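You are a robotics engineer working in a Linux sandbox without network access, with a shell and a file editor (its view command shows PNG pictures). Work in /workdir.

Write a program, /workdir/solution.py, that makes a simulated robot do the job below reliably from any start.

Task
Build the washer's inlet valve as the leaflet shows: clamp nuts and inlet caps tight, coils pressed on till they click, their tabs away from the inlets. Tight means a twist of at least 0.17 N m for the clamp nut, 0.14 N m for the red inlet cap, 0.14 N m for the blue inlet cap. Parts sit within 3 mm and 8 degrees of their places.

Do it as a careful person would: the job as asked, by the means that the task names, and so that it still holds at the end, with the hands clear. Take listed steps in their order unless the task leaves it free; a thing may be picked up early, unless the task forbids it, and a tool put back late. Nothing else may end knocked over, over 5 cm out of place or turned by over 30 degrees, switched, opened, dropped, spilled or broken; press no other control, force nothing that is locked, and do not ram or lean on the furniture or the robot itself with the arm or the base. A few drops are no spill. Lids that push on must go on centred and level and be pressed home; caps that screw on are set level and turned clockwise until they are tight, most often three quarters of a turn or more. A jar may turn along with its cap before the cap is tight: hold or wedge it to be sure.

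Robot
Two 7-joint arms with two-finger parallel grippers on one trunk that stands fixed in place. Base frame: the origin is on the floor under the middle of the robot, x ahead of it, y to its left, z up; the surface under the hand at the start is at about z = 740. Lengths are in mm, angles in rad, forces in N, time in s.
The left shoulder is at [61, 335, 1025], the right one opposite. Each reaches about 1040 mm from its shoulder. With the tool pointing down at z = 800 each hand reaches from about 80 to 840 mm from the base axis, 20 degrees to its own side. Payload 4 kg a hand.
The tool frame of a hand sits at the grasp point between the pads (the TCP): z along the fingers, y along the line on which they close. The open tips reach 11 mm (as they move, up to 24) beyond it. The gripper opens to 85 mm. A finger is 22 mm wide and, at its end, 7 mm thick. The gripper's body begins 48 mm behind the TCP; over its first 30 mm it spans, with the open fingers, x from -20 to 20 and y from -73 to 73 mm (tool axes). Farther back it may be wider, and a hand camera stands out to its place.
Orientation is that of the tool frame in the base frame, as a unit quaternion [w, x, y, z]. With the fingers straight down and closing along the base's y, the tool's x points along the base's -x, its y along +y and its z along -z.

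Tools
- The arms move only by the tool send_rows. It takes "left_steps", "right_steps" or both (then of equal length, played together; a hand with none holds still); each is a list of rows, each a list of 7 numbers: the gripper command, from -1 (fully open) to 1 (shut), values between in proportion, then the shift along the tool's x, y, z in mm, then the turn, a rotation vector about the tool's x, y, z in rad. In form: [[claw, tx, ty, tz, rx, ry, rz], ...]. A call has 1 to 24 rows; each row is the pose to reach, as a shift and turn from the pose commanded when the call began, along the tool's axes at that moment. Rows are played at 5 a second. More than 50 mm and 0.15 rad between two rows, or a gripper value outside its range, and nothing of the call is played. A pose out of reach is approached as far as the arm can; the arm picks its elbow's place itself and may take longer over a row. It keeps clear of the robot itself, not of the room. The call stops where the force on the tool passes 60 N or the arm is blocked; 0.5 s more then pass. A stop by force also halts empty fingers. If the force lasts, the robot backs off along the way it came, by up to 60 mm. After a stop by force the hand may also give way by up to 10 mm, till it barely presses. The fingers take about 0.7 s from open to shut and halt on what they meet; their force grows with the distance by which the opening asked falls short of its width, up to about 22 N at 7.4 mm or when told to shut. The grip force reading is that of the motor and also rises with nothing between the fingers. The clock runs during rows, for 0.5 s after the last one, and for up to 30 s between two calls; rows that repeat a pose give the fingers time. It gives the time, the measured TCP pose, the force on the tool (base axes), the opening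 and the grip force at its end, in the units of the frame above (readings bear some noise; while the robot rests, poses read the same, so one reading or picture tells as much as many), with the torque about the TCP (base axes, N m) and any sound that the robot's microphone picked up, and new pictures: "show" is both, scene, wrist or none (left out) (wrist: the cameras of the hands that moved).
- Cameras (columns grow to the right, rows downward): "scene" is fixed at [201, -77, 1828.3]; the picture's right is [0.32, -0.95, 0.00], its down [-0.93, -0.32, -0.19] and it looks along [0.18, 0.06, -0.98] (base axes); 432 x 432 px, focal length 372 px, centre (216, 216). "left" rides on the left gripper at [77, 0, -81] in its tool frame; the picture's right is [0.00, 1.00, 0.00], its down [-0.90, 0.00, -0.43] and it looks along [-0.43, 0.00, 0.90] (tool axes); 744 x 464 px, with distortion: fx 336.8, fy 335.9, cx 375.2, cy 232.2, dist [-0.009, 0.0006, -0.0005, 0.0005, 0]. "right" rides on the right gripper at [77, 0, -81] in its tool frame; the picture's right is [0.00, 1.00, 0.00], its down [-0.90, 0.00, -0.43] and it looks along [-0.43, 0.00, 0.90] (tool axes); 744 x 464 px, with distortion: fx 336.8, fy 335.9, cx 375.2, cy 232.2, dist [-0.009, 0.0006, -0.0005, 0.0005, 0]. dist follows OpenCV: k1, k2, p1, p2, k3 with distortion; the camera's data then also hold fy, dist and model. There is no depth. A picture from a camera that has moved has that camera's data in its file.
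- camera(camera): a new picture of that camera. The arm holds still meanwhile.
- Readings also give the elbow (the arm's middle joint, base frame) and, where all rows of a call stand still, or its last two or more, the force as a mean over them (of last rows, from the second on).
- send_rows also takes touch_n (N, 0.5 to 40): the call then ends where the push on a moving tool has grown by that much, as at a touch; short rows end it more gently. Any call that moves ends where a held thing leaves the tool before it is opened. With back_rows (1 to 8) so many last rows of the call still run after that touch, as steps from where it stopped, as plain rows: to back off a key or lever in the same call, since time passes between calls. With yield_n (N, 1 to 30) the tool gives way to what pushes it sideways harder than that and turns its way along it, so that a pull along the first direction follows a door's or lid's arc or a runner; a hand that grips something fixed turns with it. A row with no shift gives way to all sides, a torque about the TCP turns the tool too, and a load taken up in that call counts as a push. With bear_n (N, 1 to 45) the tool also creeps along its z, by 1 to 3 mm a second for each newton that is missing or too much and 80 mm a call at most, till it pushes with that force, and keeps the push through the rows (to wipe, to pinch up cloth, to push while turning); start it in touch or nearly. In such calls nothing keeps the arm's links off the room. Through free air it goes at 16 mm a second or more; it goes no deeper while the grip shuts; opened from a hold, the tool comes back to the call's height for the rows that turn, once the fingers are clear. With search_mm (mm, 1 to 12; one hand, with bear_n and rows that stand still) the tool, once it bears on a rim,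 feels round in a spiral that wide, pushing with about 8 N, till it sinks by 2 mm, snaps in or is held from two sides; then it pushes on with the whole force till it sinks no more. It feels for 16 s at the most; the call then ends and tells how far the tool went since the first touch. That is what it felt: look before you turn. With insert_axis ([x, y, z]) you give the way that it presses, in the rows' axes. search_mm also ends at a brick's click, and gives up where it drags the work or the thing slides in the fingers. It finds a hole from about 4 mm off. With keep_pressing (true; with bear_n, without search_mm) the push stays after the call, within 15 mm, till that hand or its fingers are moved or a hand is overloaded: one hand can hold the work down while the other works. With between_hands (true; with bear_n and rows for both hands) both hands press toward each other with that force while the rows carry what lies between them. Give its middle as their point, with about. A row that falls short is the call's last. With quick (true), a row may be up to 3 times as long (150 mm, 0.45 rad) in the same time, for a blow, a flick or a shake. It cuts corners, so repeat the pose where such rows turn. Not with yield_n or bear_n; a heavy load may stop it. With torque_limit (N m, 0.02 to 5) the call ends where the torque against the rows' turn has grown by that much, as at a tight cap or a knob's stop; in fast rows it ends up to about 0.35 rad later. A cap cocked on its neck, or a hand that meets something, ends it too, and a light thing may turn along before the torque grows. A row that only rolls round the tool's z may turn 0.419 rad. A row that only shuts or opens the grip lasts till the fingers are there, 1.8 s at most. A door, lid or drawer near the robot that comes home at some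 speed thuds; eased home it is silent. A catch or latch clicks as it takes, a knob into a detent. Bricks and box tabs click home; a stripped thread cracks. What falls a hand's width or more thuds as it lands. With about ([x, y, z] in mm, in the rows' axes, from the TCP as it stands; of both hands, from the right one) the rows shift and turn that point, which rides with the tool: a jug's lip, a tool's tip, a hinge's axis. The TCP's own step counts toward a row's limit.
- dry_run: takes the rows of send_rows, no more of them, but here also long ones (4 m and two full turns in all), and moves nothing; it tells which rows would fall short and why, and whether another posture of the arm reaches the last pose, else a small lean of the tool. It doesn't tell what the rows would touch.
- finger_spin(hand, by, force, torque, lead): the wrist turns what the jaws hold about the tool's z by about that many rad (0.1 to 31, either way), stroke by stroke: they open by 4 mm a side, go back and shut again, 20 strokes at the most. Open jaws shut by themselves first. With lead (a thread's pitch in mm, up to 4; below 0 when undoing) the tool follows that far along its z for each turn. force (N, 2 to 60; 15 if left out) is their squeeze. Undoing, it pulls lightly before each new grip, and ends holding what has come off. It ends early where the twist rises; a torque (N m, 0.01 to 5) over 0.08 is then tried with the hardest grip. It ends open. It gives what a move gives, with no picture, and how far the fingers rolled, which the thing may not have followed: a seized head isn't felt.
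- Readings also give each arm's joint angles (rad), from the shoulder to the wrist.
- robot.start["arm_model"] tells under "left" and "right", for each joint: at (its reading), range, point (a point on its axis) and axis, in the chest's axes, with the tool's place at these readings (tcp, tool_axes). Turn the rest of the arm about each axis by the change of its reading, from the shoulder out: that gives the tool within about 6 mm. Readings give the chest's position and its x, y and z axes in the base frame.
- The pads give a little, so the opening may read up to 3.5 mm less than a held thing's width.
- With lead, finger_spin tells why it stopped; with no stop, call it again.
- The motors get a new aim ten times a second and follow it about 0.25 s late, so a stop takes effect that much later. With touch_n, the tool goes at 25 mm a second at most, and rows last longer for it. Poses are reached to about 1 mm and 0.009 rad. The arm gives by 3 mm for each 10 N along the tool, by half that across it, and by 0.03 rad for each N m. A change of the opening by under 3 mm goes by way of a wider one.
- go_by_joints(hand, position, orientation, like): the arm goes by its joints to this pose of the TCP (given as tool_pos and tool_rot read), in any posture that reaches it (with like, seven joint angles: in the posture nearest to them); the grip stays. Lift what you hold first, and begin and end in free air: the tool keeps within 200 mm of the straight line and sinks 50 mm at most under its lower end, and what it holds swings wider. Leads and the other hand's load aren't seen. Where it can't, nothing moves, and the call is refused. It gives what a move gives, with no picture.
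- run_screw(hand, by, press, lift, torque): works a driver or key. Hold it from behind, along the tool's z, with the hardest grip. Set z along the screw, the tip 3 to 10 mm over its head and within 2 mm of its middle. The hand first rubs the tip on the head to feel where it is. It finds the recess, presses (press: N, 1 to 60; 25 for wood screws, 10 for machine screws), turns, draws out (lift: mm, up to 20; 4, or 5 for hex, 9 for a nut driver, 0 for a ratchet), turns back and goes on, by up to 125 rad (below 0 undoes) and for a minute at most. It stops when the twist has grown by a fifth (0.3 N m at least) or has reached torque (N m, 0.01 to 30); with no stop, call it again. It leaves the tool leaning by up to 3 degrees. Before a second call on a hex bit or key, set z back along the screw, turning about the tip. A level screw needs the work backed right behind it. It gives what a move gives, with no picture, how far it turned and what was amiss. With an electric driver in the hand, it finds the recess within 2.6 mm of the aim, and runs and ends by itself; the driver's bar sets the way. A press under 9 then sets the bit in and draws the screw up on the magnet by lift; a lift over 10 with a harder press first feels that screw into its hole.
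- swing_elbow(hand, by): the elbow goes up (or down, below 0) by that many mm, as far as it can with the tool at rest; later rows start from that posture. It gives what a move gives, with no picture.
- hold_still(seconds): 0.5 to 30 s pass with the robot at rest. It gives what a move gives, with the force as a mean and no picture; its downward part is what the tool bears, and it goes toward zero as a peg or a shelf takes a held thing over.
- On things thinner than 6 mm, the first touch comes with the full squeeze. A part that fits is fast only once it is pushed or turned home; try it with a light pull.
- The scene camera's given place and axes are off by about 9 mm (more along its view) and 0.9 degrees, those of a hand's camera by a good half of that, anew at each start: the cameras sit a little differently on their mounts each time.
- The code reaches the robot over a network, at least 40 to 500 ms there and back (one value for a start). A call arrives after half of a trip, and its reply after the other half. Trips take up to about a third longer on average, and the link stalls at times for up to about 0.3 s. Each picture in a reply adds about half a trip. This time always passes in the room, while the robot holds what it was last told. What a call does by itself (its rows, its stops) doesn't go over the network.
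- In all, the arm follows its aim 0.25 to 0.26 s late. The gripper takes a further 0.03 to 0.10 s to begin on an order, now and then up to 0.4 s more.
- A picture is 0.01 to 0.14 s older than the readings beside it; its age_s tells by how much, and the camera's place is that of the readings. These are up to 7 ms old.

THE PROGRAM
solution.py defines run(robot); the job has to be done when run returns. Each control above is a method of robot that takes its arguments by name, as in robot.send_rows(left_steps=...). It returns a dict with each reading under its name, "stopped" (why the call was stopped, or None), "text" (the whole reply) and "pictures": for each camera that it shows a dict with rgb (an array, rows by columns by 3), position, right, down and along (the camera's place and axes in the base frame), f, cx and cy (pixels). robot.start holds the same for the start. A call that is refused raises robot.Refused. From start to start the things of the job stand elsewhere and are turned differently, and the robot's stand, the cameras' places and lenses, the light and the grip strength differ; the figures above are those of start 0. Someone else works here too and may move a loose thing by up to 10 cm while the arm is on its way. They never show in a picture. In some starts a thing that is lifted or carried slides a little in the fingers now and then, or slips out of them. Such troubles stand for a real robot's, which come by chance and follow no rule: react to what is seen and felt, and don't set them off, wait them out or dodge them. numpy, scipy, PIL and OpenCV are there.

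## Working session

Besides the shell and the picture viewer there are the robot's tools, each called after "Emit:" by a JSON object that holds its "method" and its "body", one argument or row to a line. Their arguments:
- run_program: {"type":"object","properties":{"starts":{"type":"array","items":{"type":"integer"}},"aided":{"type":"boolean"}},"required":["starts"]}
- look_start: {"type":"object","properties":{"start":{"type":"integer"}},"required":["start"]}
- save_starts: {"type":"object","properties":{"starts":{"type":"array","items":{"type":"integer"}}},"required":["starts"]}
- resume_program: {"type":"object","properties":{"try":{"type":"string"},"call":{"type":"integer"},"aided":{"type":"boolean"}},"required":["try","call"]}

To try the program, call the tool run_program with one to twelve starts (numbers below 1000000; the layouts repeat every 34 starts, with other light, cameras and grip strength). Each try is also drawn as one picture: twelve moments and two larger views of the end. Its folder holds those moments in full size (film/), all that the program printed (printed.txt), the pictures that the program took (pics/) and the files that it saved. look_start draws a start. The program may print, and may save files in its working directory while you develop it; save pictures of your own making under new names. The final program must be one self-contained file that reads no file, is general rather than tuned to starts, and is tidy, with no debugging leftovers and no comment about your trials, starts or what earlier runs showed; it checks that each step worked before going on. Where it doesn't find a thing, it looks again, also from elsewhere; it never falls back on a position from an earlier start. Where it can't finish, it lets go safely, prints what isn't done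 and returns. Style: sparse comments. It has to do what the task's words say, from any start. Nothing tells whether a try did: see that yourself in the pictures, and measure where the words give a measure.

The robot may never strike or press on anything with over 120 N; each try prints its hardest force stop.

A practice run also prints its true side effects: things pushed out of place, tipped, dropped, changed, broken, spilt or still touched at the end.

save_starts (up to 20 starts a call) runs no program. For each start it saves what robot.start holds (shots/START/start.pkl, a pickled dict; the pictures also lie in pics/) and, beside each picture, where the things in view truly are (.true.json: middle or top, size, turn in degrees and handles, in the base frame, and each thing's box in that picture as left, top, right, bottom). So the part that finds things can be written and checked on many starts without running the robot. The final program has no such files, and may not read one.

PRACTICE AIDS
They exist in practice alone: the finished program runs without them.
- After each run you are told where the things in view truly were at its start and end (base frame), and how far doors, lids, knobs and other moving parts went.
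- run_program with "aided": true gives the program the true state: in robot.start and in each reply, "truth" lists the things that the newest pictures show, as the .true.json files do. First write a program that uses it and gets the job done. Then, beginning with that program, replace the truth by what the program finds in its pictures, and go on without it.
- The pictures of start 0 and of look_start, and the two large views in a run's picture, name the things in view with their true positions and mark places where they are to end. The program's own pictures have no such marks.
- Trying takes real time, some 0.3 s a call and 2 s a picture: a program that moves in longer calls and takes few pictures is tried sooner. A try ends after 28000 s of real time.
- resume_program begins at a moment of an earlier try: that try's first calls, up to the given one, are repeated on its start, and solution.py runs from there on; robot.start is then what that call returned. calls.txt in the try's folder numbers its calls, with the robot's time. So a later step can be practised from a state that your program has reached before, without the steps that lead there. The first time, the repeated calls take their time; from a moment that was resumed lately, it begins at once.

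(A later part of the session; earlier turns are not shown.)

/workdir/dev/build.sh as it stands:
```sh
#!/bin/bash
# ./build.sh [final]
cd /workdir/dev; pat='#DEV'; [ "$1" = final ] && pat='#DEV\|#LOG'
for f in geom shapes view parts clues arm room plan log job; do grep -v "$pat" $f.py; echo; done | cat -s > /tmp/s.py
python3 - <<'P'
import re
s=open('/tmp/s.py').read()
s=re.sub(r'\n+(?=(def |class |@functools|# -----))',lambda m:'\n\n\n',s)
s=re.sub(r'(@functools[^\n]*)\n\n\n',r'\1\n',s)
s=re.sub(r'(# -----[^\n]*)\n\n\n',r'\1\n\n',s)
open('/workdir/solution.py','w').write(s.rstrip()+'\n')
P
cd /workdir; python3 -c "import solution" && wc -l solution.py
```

Emit:
{"method": "run_program", "body": {
  "starts": [46,47,48,49,50,51,52,53,54,55],
  "aided": false
}}

```text
start 46: the program ran to its end; ended at 2046 s after 1026 calls; force stops 0; side effects: none; picture: runs/032_start46/film.png
truly, at the start (base frame, mm): rubber diaphragm middle [452.0, 253.0, 758.0], turned -4.0 degrees; steel plunger middle [459.0, 317.0, 764.0], turned 18.0 degrees; plunger guide middle [738.0, 189.0, 774.0], turned 174.0 degrees; rubber diaphragm middle [549.0, 252.0, 758.0], turned 38.0 degrees; steel plunger middle [541.0, 54.0, 764.0], turned -150.0 degrees; plunger guide middle [493.0, 160.0, 774.0], turned -73.0 degrees; rubber diaphragm middle [540.0, 113.0, 758.0], turned 12.0 degrees; steel plunger middle [530.0, -47.0, 764.0], turned 140.0 degrees; plunger guide middle [719.0, 353.0, 774.0], turned -134.0 degrees; retainer plate middle [490.0, 10.0, 758.0], turned -90.0 degrees; filter screen middle [572.0, -247.0, 764.0], turned -123.0 degrees; filter screen middle [734.0, -224.0, 764.0], turned 86.0 degrees; red solenoid coil middle [771.0, -161.0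, 753.0], turned -84.0 degrees; green solenoid coil middle [757.0, -320.0, 758.0], turned -2.0 degrees; blue solenoid coil middle [787.0, -238.0, 753.0], turned -127.0 degrees; clamp nut middle [563.0, -366.0, 752.0], turned 14.0 degrees
truly, at the end (base frame, mm): plunger guide middle [660.0, 59.0, 818.0], turned -129.0 degrees; plunger guide middle [660.0, 11.0, 818.0], turned -70.0 degrees; plunger guide middle [660.0, -37.0, 818.0], turned 100.0 degrees; retainer plate middle [660.0, 11.0, 804.0], turned -90.0 degrees; filter screen middle [603.0, 51.0, 798.0], turned -93.0 degrees; red solenoid coil middle [666.0, 58.0, 824.0], turned -90.0 degrees; green solenoid coil middle [666.0, 10.0, 824.0], turned -90.0 degrees; blue solenoid coil middle [666.0, -38.0, 824.0], turned -90.0 degrees; clamp nut middle [660.0, -85.0, 820.0], turned -159.0 degrees; red inlet cap middle [602.0, 50.0, 800.0], turned 154.0 degrees; clamp nut middle [660.0, 105.0, 820.0], turned 102.0 degrees; blue inlet cap middle [602.0, -30.0, 800.0], turned 46.0 degrees; valve job board middle [590.0, 10.0, 749.0], turned -90.0 degrees; valve body middle [636.0, 10.0, 787.0], turned -90.0 degrees
The valve is built.

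start 47: the program ran to its end; ended at 1736 s after 889 calls; force stops 0; side effects: none; picture: runs/032_start47/film.png
truly, at the start (base frame, mm): rubber diaphragm middle [571.0, 202.0, 758.0], turned -165.0 degrees; steel plunger middle [392.0, 235.0, 764.0], turned -122.0 degrees; plunger guide middle [349.0, 354.0, 762.0], turned 177.0 degrees; rubber diaphragm middle [308.0, 249.0, 758.0], turned 123.0 degrees; steel plunger middle [496.0, 232.0, 764.0], turned -133.0 degrees; plunger guide middle [449.0, 340.0, 762.0], turned 166.0 degrees; rubber diaphragm middle [579.0, -40.0, 758.0], turned 67.0 degrees; steel plunger middle [456.0, 99.0, 764.0], turned 25.0 degrees; plunger guide middle [505.0, 340.0, 762.0], turned 18.0 degrees; retainer plate middle [337.0, -68.0, 758.0], turned 98.0 degrees; filter screen middle [407.0, -450.0, 752.0], turned -144.0 degrees; filter screen middle [579.0, -109.0, 764.0], turned 79.0 degrees; red solenoid coil middle [627.0, -303.0, 753.0], turned 32.0 degrees; green solenoid coil middle [341.0, -287.0, 765.0], turned -60.0 degrees; blue solenoid coil middle [616.0, -212.0, 753.0], turned 109.0 degrees; clamp nut middle [271.0, -328.0, 752.0], turned -88.0 degrees
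truly, at the end (base frame, mm): plunger guide middle [510.0, -88.0, 818.0], turned 30.0 degrees; plunger guide middle [510.0, -40.0, 818.0], turned 177.0 degrees; plunger guide middle [511.0, 8.0, 818.0], turned 33.0 degrees; retainer plate middle [510.0, -41.0, 804.0], turned 90.0 degrees; filter screen middle [453.0, 0.0, 798.0], turned 124.0 degrees; red solenoid coil middle [516.0, 8.0, 824.0], turned -89.0 degrees; green solenoid coil middle [516.0, -40.0, 824.0], turned -90.0 degrees; blue solenoid coil middle [516.0, -88.0, 824.0], turned -89.0 degrees; clamp nut middle [510.0, -135.0, 820.0], turned 97.0 degrees; red inlet cap middle [452.0, 0.0, 800.0], turned 65.0 degrees; clamp nut middle [510.0, 55.0, 820.0], turned 87.0 degrees; blue inlet cap middle [452.0, -80.0, 800.0], turned -13.0 degrees; valve body middle [486.0, -40.0, 787.0], turned -90.0 degrees; valve job board middle [440.0, -40.0, 749.0], turned -90.0 degrees
Setback with the plunger guide: the plunger guide is no longer where it was seen
The valve is built.

start 48: the program ran to its end; ended at 2335 s after 1032 calls; force stops 0; side effects: none; picture: runs/032_start48/film.png
truly, at the start (base frame, mm): rubber diaphragm middle [604.0, 457.0, 758.0], turned 39.0 degrees; steel plunger middle [468.0, 501.0, 752.0], turned 21.0 degrees; plunger guide middle [739.0, 189.0, 774.0], turned -134.0 degrees; rubber diaphragm middle [771.0, 471.0, 746.0], turned 69.0 degrees; steel plunger middle [501.0, 159.0, 764.0], turned -17.0 degrees; plunger guide middle [509.0, 296.0, 774.0], turned -104.0 degrees; rubber diaphragm middle [760.0, 63.0, 746.0], turned 84.0 degrees; steel plunger middle [507.0, 408.0, 764.0], turned 47.0 degrees; plunger guide middle [510.0, 515.0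, 752.0], turned -39.0 degrees; retainer plate middle [525.0, -66.0, 758.0], turned -92.0 degrees; filter screen middle [602.0, -74.0, 764.0], turned -135.0 degrees; filter screen middle [470.0, 31.0, 764.0], turned -15.0 degrees; red solenoid coil middle [652.0, -274.0, 753.0], turned 4.0 degrees; green solenoid coil middle [406.0, -34.0, 753.0], turned 89.0 degrees; blue solenoid coil middle [690.0, -164.0, 765.0], turned -174.0 degrees; clamp nut middle [635.0, -133.0, 762.0], turned 20.0 degrees
truly, at the end (base frame, mm): plunger guide middle [660.0, 158.0, 818.0], turned -120.0 degrees; plunger guide middle [661.0, 110.0, 818.0], turned -120.0 degrees; plunger guide middle [660.0, 62.0, 818.0], turned 132.0 degrees; retainer plate middle [661.0, 110.0, 804.0], turned 90.0 degrees; filter screen middle [602.0, 70.0, 798.0], turned 165.0 degrees; red solenoid coil middle [666.0, 158.0, 824.0], turned -90.0 degrees; green solenoid coil middle [666.0, 110.0, 824.0], turned -89.0 degrees; blue solenoid coil middle [666.0, 62.0, 824.0], turned -90.0 degrees; clamp nut middle [660.0, 205.0, 820.0], turned 9.0 degrees; red inlet cap middle [602.0, 150.0, 800.0], turned 11.0 degrees; clamp nut middle [660.0, 15.0, 820.0], turned -129.0 degrees; blue inlet cap middle [602.0, 70.0, 800.0], turned -47.0 degrees; valve job board middle [590.0, 110.0, 749.0], turned -90.0 degrees; valve body middle [636.0, 110.0, 787.0], turned -90.0 degrees
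Setback with the diaphragm: the diaphragm was not caught as meant
The valve is built.

start 49: the program ran to its end; ended at 1984 s after 925 calls; force stops 0; side effects: none; picture: runs/032_start49/film.png
truly, at the start (base frame, mm): rubber diaphragm middle [591.0, 401.0, 746.0], turned 10.0 degrees; steel plunger middle [261.0, 75.0, 752.0], turned -143.0 degrees; plunger guide middle [588.0, 337.0, 774.0], turned 9.0 degrees; rubber diaphragm middle [268.0, -39.0, 746.0], turned 27.0 degrees; steel plunger middle [576.0, -14.0, 764.0], turned 146.0 degrees; plunger guide middle [269.0, 206.0, 767.0], turned 56.0 degrees; rubber diaphragm middle [265.0, 23.0, 746.0], turned -8.0 degrees; steel plunger middle [357.0, 168.0, 764.0], turned 59.0 degrees; plunger guide middle [356.0, 266.0, 774.0], turned -63.0 degrees; retainer plate middle [341.0, 33.0, 758.0], turned -86.0 degrees; filter screen middle [587.0, -79.0, 764.0], turned 70.0 degrees; filter screen middle [371.0, -185.0, 764.0], turned -27.0 degrees; red solenoid coil middle [585.0, -147.0, 765.0], turned 161.0 degrees; green solenoid coil middle [530.0, -367.0, 753.0], turned 104.0 degrees; blue solenoid coil middle [613.0, 124.0, 756.0], turned 81.0 degrees; clamp nut middle [339.0, -349.0, 751.0], turned -149.0 degrees
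truly, at the end (base frame, mm): plunger guide middle [510.0, 10.0, 818.0], turned -22.0 degrees; plunger guide middle [510.0, -38.0, 818.0], turned -98.0 degrees; plunger guide middle [511.0, 58.0, 818.0], turned 179.0 degrees; retainer plate middle [510.0, 9.0, 804.0], turned -90.0 degrees; filter screen middle [452.0, 51.0, 798.0], turned 160.0 degrees; filter screen middle [453.0, -30.0, 798.0], turned -43.0 degrees; red solenoid coil middle [516.0, 58.0, 824.0], turned -89.0 degrees; green solenoid coil middle [516.0, 10.0, 824.0], turned -88.0 degrees; blue solenoid coil middle [516.0, -38.0, 824.0], turned -91.0 degrees; clamp nut middle [510.0, -85.0, 820.0], turned -168.0 degrees; red inlet cap middle [452.0, 50.0, 800.0], turned -24.0 degrees; clamp nut middle [510.0, 105.0, 820.0], turned -28.0 degrees; blue inlet cap middle [452.0, -30.0, 800.0], turned 139.0 degrees; valve body middle [486.0, 10.0, 787.0], turned -90.0 degrees; valve job board middle [440.0, 10.0, 749.0], turned -90.0 degrees; valve leaflet middle [759.0, 148.0, 873.0], turned -89.0 degrees
The valve is built.

start 50: the program ran to its end; ended at 2563 s after 1209 calls; force stops 0; side effects: none; picture: runs/032_start50/film.png
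truly, at the start (base frame, mm): rubber diaphragm middle [419.0, 48.0, 746.0], turned -153.0 degrees; steel plunger middle [444.0, 197.0, 764.0], turned 103.0 degrees; plunger guide middle [514.0, 385.0, 762.0], turned 152.0 degrees; rubber diaphragm middle [523.0, 184.0, 758.0], turned 159.0 degrees; steel plunger middle [606.0, 384.0, 752.0], turned -144.0 degrees; plunger guide middle [479.0, 313.0, 774.0], turned -13.0 degrees; rubber diaphragm middle [417.0, -105.0, 746.0], turned -9.0 degrees; steel plunger middle [782.0, 320.0, 752.0], turned 51.0 degrees; plunger guide middle [620.0, 196.0, 774.0], turned -98.0 degrees; retainer plate middle [490.0, 10.0, 758.0], turned -90.0 degrees; filter screen middle [523.0, -258.0, 764.0], turned 77.0 degrees; filter screen middle [684.0, -210.0, 764.0], turned 119.0 degrees; red solenoid coil middle [471.0, -363.0, 753.0], turned 30.0 degrees; green solenoid coil middle [734.0, -371.0, 756.0], turned 10.0 degrees; blue solenoid coil middle [776.0, 36.0, 756.0], turned 93.0 degrees; clamp nut middle [549.0, -384.0, 750.0], turned 177.0 degrees
truly, at the end (base frame, mm): plunger guide middle [660.0, -38.0, 818.0], turned 98.0 degrees; plunger guide middle [660.0, 10.0, 818.0], turned -133.0 degrees; plunger guide middle [660.0, 58.0, 818.0], turned 144.0 degrees; retainer plate middle [660.0, 11.0, 804.0], turned -90.0 degrees; red solenoid coil middle [666.0, 58.0, 824.0], turned -90.0 degrees; green solenoid coil middle [666.0, 10.0, 824.0], turned -90.0 degrees; blue solenoid coil middle [666.0, -38.0, 824.0], turned -91.0 degrees; clamp nut middle [660.0, -85.0, 820.0], turned 91.0 degrees; red inlet cap middle [602.0, 50.0, 800.0], turned 128.0 degrees; clamp nut middle [660.0, 105.0, 820.0], turned -138.0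 degrees; blue inlet cap middle [602.0, -30.0, 800.0], turned -86.0 degrees; valve job board middle [590.0, 10.0, 749.0], turned -90.0 degrees; valve body middle [636.0, 10.0, 787.0], turned -90.0 degrees
Setback with the plunger: the plunger slipped out of the fingers
Setback with the green coil: stopped in row 7 (right hand): the held thing left the tool; the commanded pose is now the measured one
Setback with the blue coil: the blue coil is no longer where it was seen
The valve is built.

start 51: the program ran to its end; ended at 1951 s after 1025 calls; force stops 0; side effects: none; picture: runs/032_start51/film.png
truly, at the start (base frame, mm): rubber diaphragm middle [508.0, 271.0, 758.0], turned -78.0 degrees; steel plunger middle [565.0, 443.0, 752.0], turned 18.0 degrees; plunger guide middle [629.0, 430.0, 762.0], turned 95.0 degrees; rubber diaphragm middle [371.0, 262.0, 746.0], turned -172.0 degrees; steel plunger middle [507.0, 461.0, 752.0], turned 150.0 degrees; plunger guide middle [649.0, 210.0, 774.0], turned -178.0 degrees; rubber diaphragm middle [422.0, 420.0, 752.0], turned -8.0 degrees; steel plunger middle [702.0, 283.0, 752.0], turned 32.0 degrees; plunger guide middle [409.0, 369.0, 774.0], turned 84.0 degrees; retainer plate middle [447.0, 66.0, 758.0], turned -73.0 degrees; filter screen middle [647.0, -346.0, 752.0], turned 80.0 degrees; filter screen middle [709.0, -57.0, 752.0], turned 36.0 degrees; red solenoid coil middle [366.0, -194.0, 756.0], turned 71.0 degrees; green solenoid coil middle [394.0, -305.0, 759.0], turned -92.0 degrees; blue solenoid coil middle [675.0, -135.0, 765.0], turned -10.0 degrees; clamp nut middle [505.0, -205.0, 762.0], turned -163.0 degrees
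truly, at the end (base frame, mm): plunger guide middle [610.0, 12.0, 818.0], turned -25.0 degrees; plunger guide middle [610.0, 108.0, 818.0], turned -65.0 degrees; plunger guide middle [610.0, 60.0, 818.0], turned -34.0 degrees; retainer plate middle [610.0, 59.0, 804.0], turned -90.0 degrees; filter screen middle [552.0, 100.0, 798.0], turned 80.0 degrees; red solenoid coil middle [616.0, 108.0, 824.0], turned -91.0 degrees; green solenoid coil middle [616.0, 60.0, 824.0], turned -90.0 degrees; blue solenoid coil middle [616.0, 12.0, 824.0], turned -90.0 degrees; clamp nut middle [610.0, 155.0, 820.0], turned -118.0 degrees; red inlet cap middle [552.0, 100.0, 800.0], turned -27.0 degrees; clamp nut middle [610.0, -35.0, 820.0], turned 118.0 degrees; blue inlet cap middle [552.0, 20.0, 800.0], turned -128.0 degrees; valve job board middle [540.0, 60.0, 749.0], turned -90.0 degrees; valve body middle [586.0, 60.0, 787.0], turned -90.0 degrees
Setback with the plunger guide: the plunger guide is no longer where it was seen
The valve is built.

start 52: the program ran to its end; ended at 1776 s after 853 calls; force stops 0; side effects: none; picture: runs/032_start52/film.png
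truly, at the start (base frame, mm): rubber diaphragm middle [479.0, 319.0, 758.0], turned 177.0 degrees; steel plunger middle [398.0, 104.0, 764.0], turned -20.0 degrees; plunger guide middle [305.0, 356.0, 774.0], turned -131.0 degrees; rubber diaphragm middle [503.0, 196.0, 758.0], turned 174.0 degrees; steel plunger middle [271.0, 310.0, 744.0], turned -90.0 degrees; plunger guide middle [557.0, 383.0, 762.0], turned -178.0 degrees; rubber diaphragm middle [315.0, 193.0, 758.0], turned -11.0 degrees; steel plunger middle [361.0, 395.0, 752.0], turned -79.0 degrees; plunger guide middle [427.0, 393.0, 762.0], turned -153.0 degrees; retainer plate middle [335.0, 46.0, 758.0], turned 101.0 degrees; filter screen middle [320.0, -284.0, 764.0], turned 79.0 degrees; filter screen middle [378.0, -177.0, 764.0], turned -69.0 degrees; red solenoid coil middle [607.0, -112.0, 753.0], turned 150.0 degrees; green solenoid coil middle [582.0, -372.0, 753.0], turned 99.0 degrees; blue solenoid coil middle [545.0, -254.0, 765.0], turned -88.0 degrees; clamp nut middle [273.0, -239.0, 750.0], turned 21.0 degrees
truly, at the end (base frame, mm): plunger guide middle [510.0, -38.0, 818.0], turned -179.0 degrees; plunger guide middle [510.0, 58.0, 818.0], turned -164.0 degrees; plunger guide middle [510.0, 10.0, 818.0], turned 180.0 degrees; retainer plate middle [510.0, 10.0, 804.0], turned 90.0 degrees; filter screen middle [453.0, 50.0, 798.0], turned -25.0 degrees; red solenoid coil middle [516.0, 58.0, 824.0], turned -89.0 degrees; green solenoid coil middle [516.0, 10.0, 824.0], turned -89.0 degrees; blue solenoid coil middle [516.0, -38.0, 824.0], turned -89.0 degrees; clamp nut middle [510.0, -85.0, 820.0], turned 130.0 degrees; red inlet cap middle [452.0, 50.0, 800.0], turned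 -100.0 degrees; clamp nut middle [510.0, 105.0, 820.0], turned 177.0 degrees; blue inlet cap middle [452.0, -30.0, 800.0], turned 172.0 degrees; valve body middle [486.0, 10.0, 787.0], turned -90.0 degrees; valve job board middle [440.0, 10.0, 749.0], turned -90.0 degrees; valve leaflet middle [765.0, -37.0, 873.0], turned -92.0 degrees
The valve is built.

start 53: the program ran to its end; ended at 2530 s after 1117 calls; force stops 0; side effects: none; picture: runs/032_start53/film.png
truly, at the start (base frame, mm): rubber diaphragm middle [698.0, 141.0, 752.0], turned 115.0 degrees; steel plunger middle [548.0, 289.0, 764.0], turned 11.0 degrees; plunger guide middle [709.0, 216.0, 762.0], turned 154.0 degrees; rubber diaphragm middle [380.0, 322.0, 752.0], turned 118.0 degrees; steel plunger middle [728.0, 54.0, 752.0], turned -129.0 degrees; plunger guide middle [491.0, 419.0, 752.0], turned -148.0 degrees; rubber diaphragm middle [569.0, 372.0, 752.0], turned 178.0 degrees; steel plunger middle [536.0, 232.0, 764.0], turned -27.0 degrees; plunger guide middle [619.0, 420.0, 762.0], turned 81.0 degrees; retainer plate middle [482.0, 38.0, 758.0], turned -92.0 degrees; filter screen middle [366.0, 70.0, 751.0], turned 85.0 degrees; filter screen middle [478.0, -324.0, 764.0], turned 173.0 degrees; red solenoid coil middle [684.0, -229.0, 765.0], turned 15.0 degrees; green solenoid coil middle [377.0, -126.0, 761.0], turned -130.0 degrees; blue solenoid coil middle [530.0, -300.0, 765.0], turned -179.0 degrees; clamp nut middle [586.0, -189.0, 762.0], turned -43.0 degrees
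truly, at the end (base frame, mm): plunger guide middle [610.0, 58.0, 818.0], turned 35.0 degrees; plunger guide middle [610.0, -38.0, 818.0], turned 168.0 degrees; plunger guide middle [610.0, 10.0, 818.0], turned 81.0 degrees; retainer plate middle [610.0, 10.0, 804.0], turned 90.0 degrees; filter screen middle [552.0, 51.0, 798.0], turned -96.0 degrees; red solenoid coil middle [616.0, 58.0, 824.0], turned -90.0 degrees; green solenoid coil middle [616.0, 10.0, 824.0], turned -90.0 degrees; blue solenoid coil middle [616.0, -38.0, 824.0], turned -90.0 degrees; clamp nut middle [610.0, 105.0, 820.0], turned -70.0 degrees; red inlet cap middle [552.0, 50.0, 800.0], turned -47.0 degrees; clamp nut middle [610.0, -85.0, 820.0], turned -129.0 degrees; blue inlet cap middle [552.0, -30.0, 800.0], turned 50.0 degrees; valve job board middle [540.0, 10.0, 749.0], turned -90.0 degrees; valve body middle [586.0, 10.0, 787.0], turned -90.0 degrees
Setback with the filter screen: the filter screen was not caught as meant
The valve is built.

start 54: the program ran to its end; ended at 1531 s after 709 calls; force stops 0; side effects: none; picture: runs/032_start54/film.png
truly, at the start (base frame, mm): rubber diaphragm middle [621.0, 179.0, 746.0], turned -60.0 degrees; steel plunger middle [583.0, 35.0, 764.0], turned -107.0 degrees; plunger guide middle [388.0, 282.0, 762.0], turned -173.0 degrees; rubber diaphragm middle [275.0, 165.0, 746.0], turned 118.0 degrees; steel plunger middle [465.0, 238.0, 764.0], turned -107.0 degrees; plunger guide middle [556.0, 237.0, 774.0], turned 74.0 degrees; rubber diaphragm middle [289.0, 306.0, 746.0], turned 148.0 degrees; steel plunger middle [496.0, 214.0, 764.0], turned 143.0 degrees; plunger guide middle [517.0, 292.0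, 762.0], turned 74.0 degrees; retainer plate middle [311.0, -49.0, 758.0], turned -110.0 degrees; filter screen middle [354.0, -496.0, 752.0], turned 109.0 degrees; filter screen middle [494.0, -271.0, 764.0], turned 180.0 degrees; red solenoid coil middle [614.0, -248.0, 753.0], turned -151.0 degrees; green solenoid coil middle [517.0, -434.0, 765.0], turned 12.0 degrees; blue solenoid coil middle [371.0, -363.0, 765.0], turned 171.0 degrees; clamp nut middle [565.0, -477.0, 750.0], turned -73.0 degrees
truly, at the end (base frame, mm): plunger guide middle [510.0, -138.0, 818.0], turned -172.0 degrees; plunger guide middle [510.0, -42.0, 818.0], turned 73.0 degrees; plunger guide middle [510.0, -90.0, 818.0], turned 73.0 degrees; retainer plate middle [510.0, -90.0, 804.0], turned 90.0 degrees; red solenoid coil middle [516.0, -42.0, 824.0], turned -90.0 degrees; green solenoid coil middle [516.0, -90.0, 824.0], turned -90.0 degrees; blue solenoid coil middle [516.0, -138.0, 824.0], turned -89.0 degrees; clamp nut middle [510.0, -185.0, 820.0], turned -81.0 degrees; red inlet cap middle [452.0, -50.0, 800.0], turned 87.0 degrees; clamp nut middle [510.0, 5.0, 820.0], turned 78.0 degrees; blue inlet cap middle [452.0, -130.0, 800.0], turned 48.0 degrees; valve body middle [486.0, -90.0, 787.0], turned -90.0 degrees; valve job board middle [440.0, -90.0, 749.0], turned -90.0 degrees
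The valve is built.

start 55: the program ran to its end; ended at 1727 s after 880 calls; force stops 0; side effects: none; picture: runs/032_start55/film.png
truly, at the start (base frame, mm): rubber diaphragm middle [612.0, 504.0, 746.0], turned -51.0 degrees; steel plunger middle [343.0, 476.0, 752.0], turned -10.0 degrees; plunger guide middle [347.0, 244.0, 774.0], turned 161.0 degrees; rubber diaphragm middle [650.0, 194.0, 752.0], turned 15.0 degrees; steel plunger middle [460.0, 474.0, 752.0], turned 99.0 degrees; plunger guide middle [450.0, 320.0, 774.0], turned 42.0 degrees; rubber diaphragm middle [663.0, 141.0, 746.0], turned -49.0 degrees; steel plunger middle [419.0, 490.0, 752.0], turned 172.0 degrees; plunger guide middle [669.0, 301.0, 762.0], turned -114.0 degrees; retainer plate middle [400.0, 46.0, 758.0], turned -95.0 degrees; filter screen middle [384.0, -177.0, 764.0], turned 94.0 degrees; filter screen middle [348.0, -252.0, 752.0], turned 177.0 degrees; red solenoid coil middle [571.0, -285.0, 753.0], turned -73.0 degrees; green solenoid coil middle [509.0, -174.0, 765.0], turned -42.0 degrees; blue solenoid coil middle [549.0, -82.0, 765.0], turned 154.0 degrees; clamp nut middle [343.0, -208.0, 762.0], turned 1.0 degrees
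truly, at the end (base frame, mm): plunger guide middle [561.0, 62.0, 818.0], turned 159.0 degrees; plunger guide middle [559.0, 110.0, 818.0], turned 27.0 degrees; plunger guide middle [559.0, 158.0, 818.0], turned -99.0 degrees; retainer plate middle [560.0, 110.0, 804.0], turned -90.0 degrees; red solenoid coil middle [566.0, 158.0, 824.0], turned -90.0 degrees; green solenoid coil middle [566.0, 110.0, 824.0], turned -89.0 degrees; blue solenoid coil middle [566.0, 62.0, 824.0], turned -90.0 degrees; clamp nut middle [560.0, 15.0, 820.0], turned -81.0 degrees; red inlet cap middle [502.0, 150.0, 800.0], turned -112.0 degrees; clamp nut middle [560.0, 205.0, 820.0], turned 95.0 degrees; blue inlet cap middle [502.0, 70.0, 800.0], turned 140.0 degrees; valve body middle [536.0, 110.0, 787.0], turned -90.0 degrees; valve job board middle [490.0, 110.0, 749.0], turned -90.0 degrees
Setback with the retainer plate: stopped in row 9 (right hand): the held thing left the tool; the commanded pose is now the measured one
The valve is built.
```

```bash
cd /workdir/dev && python3 st.py 032 | cut -c1-260; for s in 46 47 48 49 50 51 52 53 54 55; do f=../runs/032_start$s/log.txt; echo "== $s snaps $(grep -c 'snap' $f) tight $(grep -c 'torque asked for' $f) verify $(grep -c ' verify ' $f) feel $(grep -c ' feel ' $f) $(tail -1 $f)"; done; ls ../runs/032_start46 | head; grep -h 'finger_spin\|twist' ../runs/032_start46/log.txt | cut -c1-220 | head -20
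```

```text
diaphragm 30 share [0.65 0.67 0.7 ] off 1.0 T xy 0.0 z 0.0 0.0 tilt 0.0 touch [-0.5  0.1  2.   2.4] search 5 feel []
plunger 37 share [0.68 0.73 0.8 ] off 1.2 T xy 0.0 z 0.0 0.0 tilt 0.0 touch [-0.3  1.6  4.   4.9] search 7 feel (-0.9, -0.1)
guide 37 share [0.65 0.7  0.78] off 1.3 T xy 0.0 z 0.0 0.0 tilt 0.0 touch [-0.3   0.5   7.24  8.  ] search 2 feel (-0.7, 0.2)
plate 10 share [0.74 0.78 0.83] off 1.2 T xy 0.0 z 0.0 0.0 tilt 0.0 touch [-1.5   0.3  32.34 32.7 ] search 3 feel (-4.65, 0.0)
nut 20 share [0.83 0.84 0.89] off 0.8 T xy 0.0 z 0.0 0.0 tilt 0.0 touch [-0.3   0.    3.47  4.2 ] search 0 feel []
coil 30 share [0.79 0.8  0.81] off 0.5 T xy 0.0 z 0.0 0.0 tilt 0.0 touch [ 0.1   1.4  26.42 26.9 ] search 2 feel []
screen 20 share [0.76 0.79 0.83] off 1.2 T xy 0.0 z 0.0 0.0 tilt 0.0 touch [-0.1   0.15  0.62  9.7 ] search 1 feel []
cap 20 share [0.65 0.73 0.79] off 0.9 T xy 0.0 z 0.0 0.0 tilt 0.0 touch [-1.3   0.05  0.21  0.6 ] search 0 feel (-0.5, -0.5)
nut [(37.5, -0.3), (37.6, 1.0), (37.7, 0.0), (37.8, 1.0), (37.8, 1.1), (37.9, 0.3), (37.9, 0.4), (37.9, 0.6), (37.9, 0.7), (37.9, 0.7), (37.9, 0.9), (37.9, 1.2), (37.9, 1.8), (38.0, -0.3), (38.0, 0.9), (38.0, 0.9), (38.0, 1.0), (38.0, 1.8), (38.1, -0.5), (38.2
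cap [(14.9, -0.6), (14.9, -0.4), (14.9, -0.2), (14.9, 1.8), (15.1, -0.4), (15.1, -0.2), (15.1, -0.1), (15.1, 1.3), (15.2, -0.5), (15.2, 0.2), (15.2, 1.0), (15.3, 0.4), (15.4, -0.4), (15.4, -0.2), (15.4, -0.1), (15.4, 0.2), (15.4, 0.4), (15.4, 0.5), (15.4, 0.5)
== 46 snaps 6 tight 4 verify 19 feel 1 1026 2046 end 143.32 MB 259
== 47 snaps 6 tight 4 verify 21 feel 3 889 1736 end 108.13 MB 288
== 48 snaps 6 tight 4 verify 19 feel 1 1032 2335 end 139.43 MB 292
== 49 snaps 6 tight 4 verify 21 feel 4 925 1984 end 120.02 MB 293
== 50 snaps 6 tight 4 verify 21 feel 3 1209 2563 end 385.27 MB 260
== 51 snaps 6 tight 4 verify 25 feel 8 1025 1951 end 115.08 MB 258
== 52 snaps 6 tight 4 verify 19 feel 3 853 1776 end 117.32 MB 296
== 53 snaps 6 tight 4 verify 21 feel 3 1117 2529 end 150.27 MB 260
== 54 snaps 6 tight 4 verify 19 feel 0 709 1531 end 97.37 MB 290
== 55 snaps 6 tight 4 verify 19 feel 4 880 1727 end 112.20 MB 291
calls.txt
dump.pkl
film
film.png
log.txt
pics
printed.txt
solution.py
582 1048 ! finger_spin the twist at the wrist rose to the torque asked for None
664 1340 ! finger_spin the twist at the wrist rose to the torque asked for None
989 1914 ! finger_spin the twist at the wrist rose to the torque asked for None
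1019 2029 ! finger_spin the twist at the wrist rose to the torque asked for None
```

View /workdir/runs/032_start50/film.png

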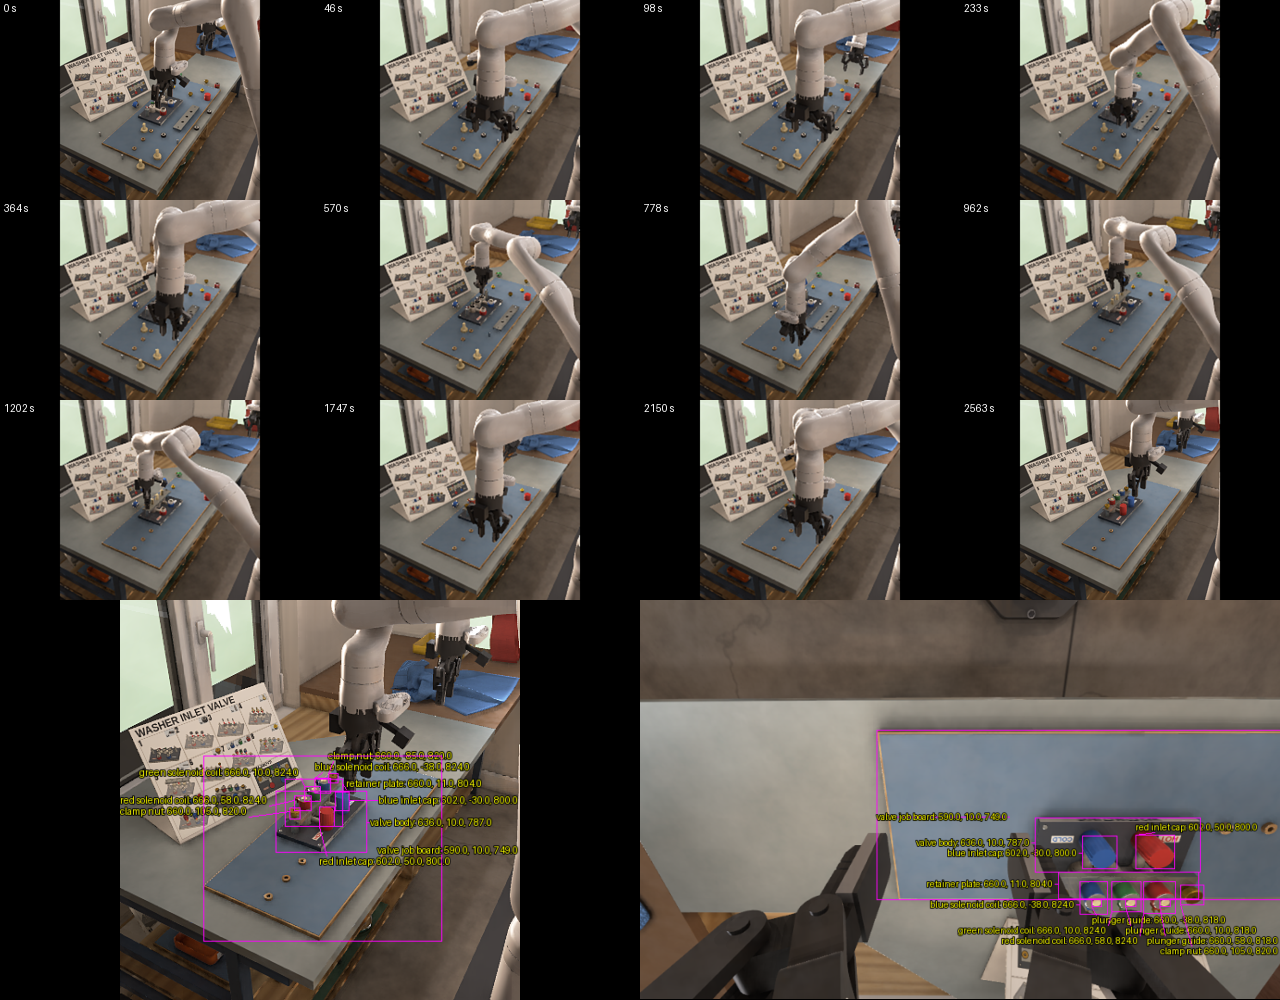

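```bash
cd /workdir/dev && for s in 50 55 51 48 53 47; do echo "=== $s"; grep -n -B4 -A7 'SETBACK' ../runs/032_start$s/log.txt | cut -d- -f2- | cut -c1-170 | head -42; done | head -c 14000
```

```text
=== 50
331 544 grasp left gap 8.00 of 8.00 err [ 0.5 -0.7 -3.6] lean 0 F [-0.1 -0.4 0. ] rest 0
332 546 draw in [-30. 373.5 22.1] [ 0. -29.1 0. ] 0
336 553 surprise plunger 0.52 [-0. -0. -1.] [17.5 -3.5 -0. ]
337 554 ! send_rows stopped in row 1 (left hand): the held thing left the tool; the commanded pose is now the measured one None
75:341 557 SETBACK the plunger slipped out of the fingers
341 557 == seat 5 plunger
354 577 feel diaphragm -0.90
363 590 seek plunger [-137.6 163.9 11.6] tilt 0 sc 257 fit 0.58 seen 1.00 lead 1
371 606 measure plunger [-138.1 163.7 12. ] tilt 1 sc 163 fit 0.42 seen 1.00 lead 2 last 0.38 shift [-0.5 -0.2 0.4]
375 613 grasp right gap 8.20 of 8 err [ 1.4 -1.5 -0. ] lean 0 F [-0.5 0.8 -0.5] rest None
379 620 held plunger share 0.73 shift [-0.5 -0. -0. ] [-0. 0. 0.] gap 8.20
387 630 touch plunger [-0.2 0.5 -0.2] entry 5.90 F [-0.2 -0.1 -0.5]
-
803 1726 measure green coil [ 106.7 -404.1 2.9] tilt 91 sc 771 fit 0.40 seen 1.00 lead 300 last 0.34 shift [14. -9. 0.8]
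807 1734 measure green coil [ 106.6 -403.9 3.2] tilt 91 sc 720 fit 0.37 seen 1.00 lead 248 last 0.31 shift [-0.1 0.2 0.3]
811 1743 grasp right gap 28.40 of 30.00 err [0.4 0.2 1.3] lean 44 F [-0.2 -0.3 -0.2] rest 0
814 1747 ! send_rows stopped in row 7 (right hand): the held thing left the tool; the commanded pose is now the measured one None
192:814 1747 SETBACK stopped in row 7 (right hand): the held thing left the tool; the commanded pose is now the measured one
814 1747 == seat 13 green coil
825 1764 seek green coil [ 146.4 -342. 1.4] tilt 178 sc 788 fit 0.42 seen 0.99 lead 73
835 1780 measure green coil [ 146.4 -341.8 1.1] tilt 180 sc 767 fit 0.41 seen 1.00 lead 81 last 0.43 shift [ 0. 0.2 -0.3]
839 1788 grasp right gap 29.90 of 30.00 err [0.5 0.4 1. ] lean 30 F [ 0.1 -0.1 0.9] rest 90
844 1799 held green coil share 0.70 shift [-0.2 -0. 0. ] [0. 0. 0.] gap 29.90
852 1811 set down green coil left -1.13 [ 11. -297.9 16.4]
864 1834 measure green coil [ 11.2 -287.1 15.5] tilt 91 sc 992 fit 0.52 seen 1.00 lead 272 last 0.60 shift [ 0.2 -2.2 -2.1]
-
950 1978 set down blue coil left -1.31 [ 16.5 198.4 13.4]
962 2000 measure blue coil [ 14.5 213.4 15.2] tilt 92 sc 695 fit 0.35 seen 1.00 lead 185 last 0.22 shift [4.5 3.7 0.5]
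962 2000 unwind left [-0.8 1.1 -1.2 2.1 -0.8 -0.4 -0.8] [-0.1 0.7 0. 2.1 1. -0.7 -3. ]
970 2021 measure blue coil [ 14.7 210.8 17.3] tilt 95 sc 174 fit 0.11 seen 1.00 lead 7 last 0.10 shift [ 0.1 -2.7 2. ]
226:970 2021 SETBACK the blue coil is no longer where it was seen
970 2021 == seat 14 blue coil
981 2039 seek blue coil [ 14.3 213.3 15.6] tilt 90 sc 867 fit 0.50 seen 1.00 lead 148
990 2055 measure blue coil [ 14.3 213.3 14.7] tilt 92 sc 909 fit 0.54 seen 1.00 lead 241 last 0.69 shift [ 0.1 0. -0.9]
994 2063 grasp left gap 29.60 of 30.00 err [-0.5 -1.2 0.9] lean 49 F [ 0.3 -0.8 2.6] rest 0
998 2070 surprise blue coil 0.70 [-0. 0. 3.7] [-0. -0. -0.]
1003 2076 held blue coil share 0.68 shift [-0. -0. 3.7] [-0. -0. -0.] gap 29.60
1011 2087 set down blue coil left -1.43 [-121.8 48.3 -1.2]
=== 55
422 572 == seat 9 retainer plate
430 585 measure retainer plate [-135.7 -63.9 5.6] tilt 3 sc 9105 fit 0.74 seen 0.99 lead 0 last 0.81 shift [ 0.2 0.1 -0.4]
434 592 grasp right gap 40.90 of 40.80 err [ 0.7 -0.1 0.5] lean 0 F [-0.6 -0.3 1. ] rest None
437 596 ! send_rows stopped in row 9 (right hand): the held thing left the tool; the commanded pose is now the measured one None
105:437 596 SETBACK stopped in row 9 (right hand): the held thing left the tool; the commanded pose is now the measured one
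437 596 == seat 9 retainer plate
449 612 feel retainer plate -4.65
461 626 feel plunger guide -0.10
473 640 feel plunger guide -0.10
485 654 feel plunger guide -0.10
498 679 seek retainer plate [-131.5 -61.4 6. ] tilt 0 sc 7123 fit 0.71 seen 0.81 lead 0
506 692 measure retainer plate [-131.3 -61.5 5.3] tilt 2 sc 8989 fit 0.73 seen 0.99 lead 0 last 0.81 shift [ 0.2 -0.1 -0.7]
=== 51
422 587 steady 8.00 [0.6 0.1 0.7] [-0.5 -0.8 -0.9]
425 591 verify plunger share 0.72 [ 0.4 1.1 -0. ]
425 591 == seat 6 plunger guide
431 602 measure plunger guide [ 61. 180. 22.6] tilt 69 sc -324 fit -0.21 seen 1.00 lead 379 last -0.63 shift [-1.6 30. 1.2]
92:431 602 SETBACK the plunger guide is no longer where it was seen
431 602 == seat 6 plunger guide
444 621 feel plunger -0.50
451 629 steady 8.40 [0.8 0.4 0.3] [-0.3 0.2 0. ]
457 636 steady 7.80 [-0.5 0.5 -0.1] [-0.7 0.3 0.4]
460 640 verify plunger share 0.77 [0. 0.2 0. ]
470 653 seek plunger guide [ 51.4 209.2 21.4] tilt 0 sc 1310 fit 0.76 seen 1.00 lead 1274
476 663 measure plunger guide [ 51.3 208.5 21.6] tilt 0 sc 1280 fit 0.77 seen 1.00 lead 1187 last 0.77 shift [-0.1 -0.6 0.3]
=== 48
147 259 held diaphragm share 0.69 shift [0.2 0. 0. ] [ 0. -0. -0.] gap 23.20
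155 272 set down diaphragm left 0.08 [-139.9 -15.7 0.1]
169 300 measure diaphragm [-140.5 -16.1 6.1] tilt 1 sc 744 fit 0.60 seen 1.00 lead 292 last 0.55 shift [-0.7 -0.4 0.2]
173 309 grasp left gap 0.20 of 23.80 err [ 1. -0.7 -1.1] lean 0 F [ 0. 0.2 -0.6] rest None
17:174 310 SETBACK the diaphragm was not caught as meant
174 310 == seat 0 diaphragm
184 325 seek diaphragm [-166.9 43.7 5.9] tilt 0 sc 719 fit 0.61 seen 0.99 lead 273
191 338 measure diaphragm [-167.1 43.5 6. ] tilt 1 sc 735 fit 0.59 seen 1.00 lead 304 last 0.56 shift [-0.1 -0.2 0.1]
195 347 grasp left gap 23.50 of 23.80 err [-0.1 0.7 0.3] lean 0 F [0. 0.6 0.7] rest None
196 348 draw in [-167.5 42.6 29.8] [ 26.9 -26.9 0. ] 0
200 357 held diaphragm share 0.70 shift [-0.1 0. 0. ] [-0. 0. -0.] gap 23.50
208 367 touch diaphragm [0.2 1.4 2.4] entry 3.20 F [-0.7 -0.3 0.6]
=== 53
952 2069 verify filter screen share 0.83 [0. 0.7 0. ]
952 2069 == seat 16 filter screen
960 2086 measure filter screen [-108. -334. 12.7] tilt 1 sc 618 fit 0.67 seen 1.00 lead 425 last 0.69 shift [-0.1 -0.2 0.8]
964 2094 grasp right gap 0.00 of 6.80 err [-0.4 0.1 0.3] lean 0 F [ 0.6 -0.2 -0.1] rest None
223:965 2096 SETBACK the filter screen was not caught as meant
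965 2096 == seat 16 filter screen
975 2111 seek filter screen [-125.6 -281.2 11.8] tilt 0 sc 610 fit 0.65 seen 1.00 lead 408
981 2124 measure filter screen [-125.6 -281.4 12.4] tilt 1 sc 638 fit 0.69 seen 1.00 lead 385 last 0.75 shift [ 0. -0.2 0.5]
985 2132 grasp right gap 7.00 of 6.80 err [-0.2 0.1 -0.3] lean 0 F [-0.6 -0.1 -0.3] rest None
989 2139 held filter screen share 0.72 shift [-0.5 0. 0. ] [0. 0. 0.] gap 7.00
997 2151 touch filter screen [ 0. -0.3 0.1] entry 11.00 F [-1.3 -0.7 0.3]
998 2153 press 5 {} [ 0.3 0. -0. ] F [-1.7 -1. 5.1]
=== 47
329 433 ease -0.40 1.10 3.00 -> [-0.6 0. 0.4]
332 436 verify plunger guide share 0.79 [0.2 0.1 0. ]
332 436 == seat 7 plunger guide
338 445 measure plunger guide [-58.5 368.4 9.9] tilt 75 sc -699 fit -0.52 seen 0.77 lead 135 last -0.52 shift [-21.8 -11.6 0.6]
83:338 445 SETBACK the plunger guide is no longer where it was seen
338 445 == seat 7 plunger guide
351 463 feel plunger -0.70
358 471 steady 8.10 [-0.7 0.9 -0. ] [ 0.5 -0.3 0.6]
364 479 steady 8.00 [ 0.5 -0. -0.3] [-0.9 -0.5 0.4]
367 482 verify plunger share 0.84 [0.7 0.1 0. ]
376 494 seek plunger guide [ 38.8 379.2 9.4] tilt 0 sc 1144 fit 0.67 seen 1.00 lead 1030
382 504 measure plunger guide [ 38.8 379.1 8.8] tilt 0 sc 1112 fit 0.68 seen 1.00 lead 893 last 0.75 shift [ 0. -0. -0.5]
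```

```bash
cd /workdir/dev && ./build.sh final; awk 'length>120' ../solution.py | wc -l; awk 'length>130' ../solution.py | wc -l; python3 -m pyflakes ../solution.py 2>&1 | head; python3 -m pycodestyle --version 2>&1 | head -1; grep -h 'thud\|crack' ../runs/032_start*/log.txt | cut -c1-200
```

```text
2129 solution.py
43
9
python3.13: No module named pyflakes
python3.13: No module named pycodestyle
```

```bash
cd /workdir/dev && for f in geom shapes view parts clues arm room plan job; do awk -v f=$f 'length>120 && !/#LOG|#DEV/ {print f":"FNR": "$0}' $f.py; done; grep -n "askew" -B3 -A3 job.py | cut -c1-200; tail -16 job.py | cut -c1-200
```

```text
shapes:33: BOARD = [Box((-195, 103.3), (-349.6, 349.6), (TABLE_Z, -0.1), WOOD), Box((-192.6, 100.9), (-347.2, 347.2), (-1, 0), MAT)]
shapes:34: RINGS = [Lathe([(9.2, 0, WOOD), (9.2, 6.5, WOOD), (4.4, 6.5, WOOD), (4.4, 0, WOOD)], (-46, y, 0)) for y in (174, 242, 310)]
shapes:45:     over = [((points[..., :2] >= box.low[:2]) & (points[..., :2] <= box.high[:2])).all(-1) for box in (VALVE[0], BOARD[0])]
view:78:         profile = sum(sample(self.rgb, line + d * along[:, None]).astype(np.float32) for d in (-1.2, -0.4, 0.4, 1.2)) / 4
view:112:     (70, 72, 80), (170, 165, 155), (140, 30, 30), (30, 60, 120), (50, 120, 60), (85, 105, 130), (115, 118, 110), (40, 40, 40)]
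view:189:     ink = np.select([(abs(y + 125) < 65) & (abs(z - 45) < 36), np.hypot((y - 26) / 58, (z - 42 - 0.2 * (y - 26)) / 28) < 1,
parts:31:             disc = 1.05 * self.radius * np.sqrt(k / count)[:, None] * np.c_[np.cos(2.39996 * k), np.sin(2.39996 * k), 0 * k]
parts:95:     score, fit and lead (over the same part upside down) tell how well pictures bear it out, seen what share of it they show.
clues:54:     small = cv2.resize(np.dstack([image * weight[..., None], weight]), None, fx=0.25, fy=0.25, interpolation=cv2.INTER_AREA)
clues:120:         like = bell(tone @ np.float32(turn(X * np.radians(hue))), (light, saturation, 0), (light_spread, *spreads)) ** 0.7
clues:129:     maps = np.array([np.linalg.norm(gy * np.cos(a) - gx * np.sin(a), axis=2) for a in np.radians(np.arange(0, 180, 30))])
clues:131:     return np.tanh((maps - 0.5 * maps.max(0) - 0.4 * usual - 0.003) / (0.3 * usual + 0.01)).clip(-0.4) * (label != COVERED) * (label != SEAM)
clues:165:             maps = np.vstack([evidence(tone, label, view.slate, range(SLATE), self.scale), ridges(tone, label, self.scale)])
clues:190:             total += self.read(index, rows, centres, along_axis(Rs[:, :, 2], camera.p - centres) if kind.turned else Rs)[0]
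clues:204:         place, total, shown, whole = (pose(kind.middle + np.outer(shifts, Z)), np.array([pose.R for _ in shifts])), 0, 20, 20
clues:208:             total, shown, whole = total + score, shown + self.known[index][pixels][0] @ rows[0, :, 7], whole + rows[0, :, 7].sum()
clues:220:         rough = np.array([self.scores(kind.body, spots + h * Z, np.tile(R, (len(spots), 1, 1))) for R, h in zip(turns, lift)])
clues:228:         best = max((self.judge(kind.body, centred(kind, centres[i], turns[i])) for i in {0, *distinct(turns, scores, 3, 12)}),
clues:309:     tone = np.log(sample(view.rgb, view.project(pose(placed(np.c_[x, y + aside, z], np.outer(yaws, Z), 0)))) + np.float32(12))
clues:348:     R = along_axis(Z, np.cross(np.linalg.eigh(np.cov((patch - centre).T * [[1], [1], [0]] + 1e-3 * np.eye(3, len(patch))))[1][:, 2], Z))
clues:362:         return part.score * 0.7 ** sum(other.kind is part.kind and np.linalg.norm(other.centre - part.centre) < 22 for other in letdowns)
clues:377:             peaks = np.flatnonzero((best == cv2.dilate(best, np.ones((9, 9), np.uint8))) & (best > (-0.3 if kind is PLUNGER else -0.15)))
clues:391:             if (part.fit > (0.05 if part.kind is PLUNGER else 0.12) and level_ground(part.centre + (3 if part.kind in COILS else -3) * X) == TABLE
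arm:45:         """The camera's given place is steadier than the tool's reading, but is offset in the base's and the tool's axes."""
arm:48:                                   np.concatenate([seen.p - read.p for seen, read in pairs] + [np.zeros(6)]), rcond=None)[0]
arm:64:         lift = np.arccos(wrist[2] / span) - np.arccos((UPPER_ARM ** 2 + span ** 2 - FOREARM ** 2) / (2 * UPPER_ARM * span))
arm:84:                 and not any(np.hypot(*(pose.p - other.p)[:2]) < 40 and (pose.R * other.R).sum() > 2.96 for other in self.denied))
room:23:     links = np.vstack([crate((-20, 20), (y, y + 31), (tip - 52, tip - 38), 12), crate((-20, 20), (0, 73), (-90, -62), 14)])
room:43:     depth = np.concatenate([cast(solids, pose.local(eye), rays[i:i + 8000] @ pose.R)[0] for i in range(0, len(rays), 8000)])
plan:49:     """(cost, pose) for each pose of the tool that puts the held part on its seat, best first; doubtful ones if asked."""
plan:56:             options.append((abs(arm.roll(tool) - 180) / 45 - min(margin, 4) + 20 * (margin < 0) + 15 * (not sure), tool))
plan:110:     """Rows (place of the TCP, width, cost) of the holds that the pads can take with tool axes R, in the part's frame."""
plan:152:     """(cost, pose of the tool in the part's frame, width) for each hold that keeps off the ground now and at this tilt."""
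plan:164:         corners = np.stack(np.broadcast_arrays(ends[:, 0], ends[:, 1] * (y + ends[:, 2]), tip), -1) @ R.T + rows[:, None, :3]
plan:196:             ahead = [Pose(part.centre + 8 * Z, facing(heading(part.pose.axis) + 180, kind.lying / 2 + more)) for more in (-12, 10)]
plan:217:     """How the shut fingertips, pressed on its top, can draw a part out of a corner: (arm, pose of the tool, shift) or None."""
plan:234:             cost = tool.R @ offset @ way / 4 + np.linalg.norm((spot - part.centre)[:2]) / 8 + 8 * np.linalg.norm(lean) - min(margin, 4)
plan:235:             options += [(cost + arm.effort(tool) + strain(arm, tool), arm, tool) for arm in arms if margin >= 0 and arm.reaches(tool)]
job:168:             found = site.judge(kind, centred(kind, *site.polish(kind, part.centre, part.pose.R, (1, 1, 1, 0.4, 2, 0.4))[1:]))
job:178:         again = sum(other.kind is kind and np.linalg.norm(other.centre - found.centre) < 12 for other in self.letdowns) % 2
job:209:     """Lowers the tool toward a pose, slowly from the height of entry, till it touches. Gives the height that is left."""
job:386:         tools = itertools.chain(itertools.islice(good_rests(self.arms, room, move, seat), 8), rests(room, move, self.arms))
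job:462:                 np.linalg.norm(part.centre - seat.centre) + 2 * angle(part.pose.axis, Z) - 2000 * min(part.fit * part.seen, 0.25))), seat)
531-        log('verify', kind.name, 'share', share, pose.p - seat.pose.p, tab_turn(view, pose) if kind in COILS else '', true(arm, kind, seat.pose))  #LOG
532-        dump('verify', [view], seat=seat, frame=arm.frame, fitted=self.fitted)  #LOG
533-        if kind in COILS and abs(tab_turn(view, pose) or 0) > 8:
534:            print(f'The {kind.name} has clicked home with its tab askew.')
535-        return share > (0.75 if kind in (PLUNGER, GUIDE, SCREEN) else 0.58) and np.linalg.norm(pose.p - seat.pose.p) < 2
536-
537-    def touch(self, arms, spot):
                self.park(arm)
            for arm in self.arms:
                arm.go(Pose(arm.frame.local([430, arm.side * 230, 1060]), facing(0)))


def run(robot):
    robot = Spy(robot)  #LOG
    job = Job(robot)
    try:
        job.build()
    except job.troubles as trouble:
        print(f'Stopped: {trouble}')
    job.leave()
    left = [seat.kind.name for seat in job.todo()]
    print('Not done: ' + ', '.join(left) if left else 'The valve is built.')
    log('end', time.process_time(), 'MB', resource.getrusage(0).ru_maxrss // 1000)  #LOG
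```

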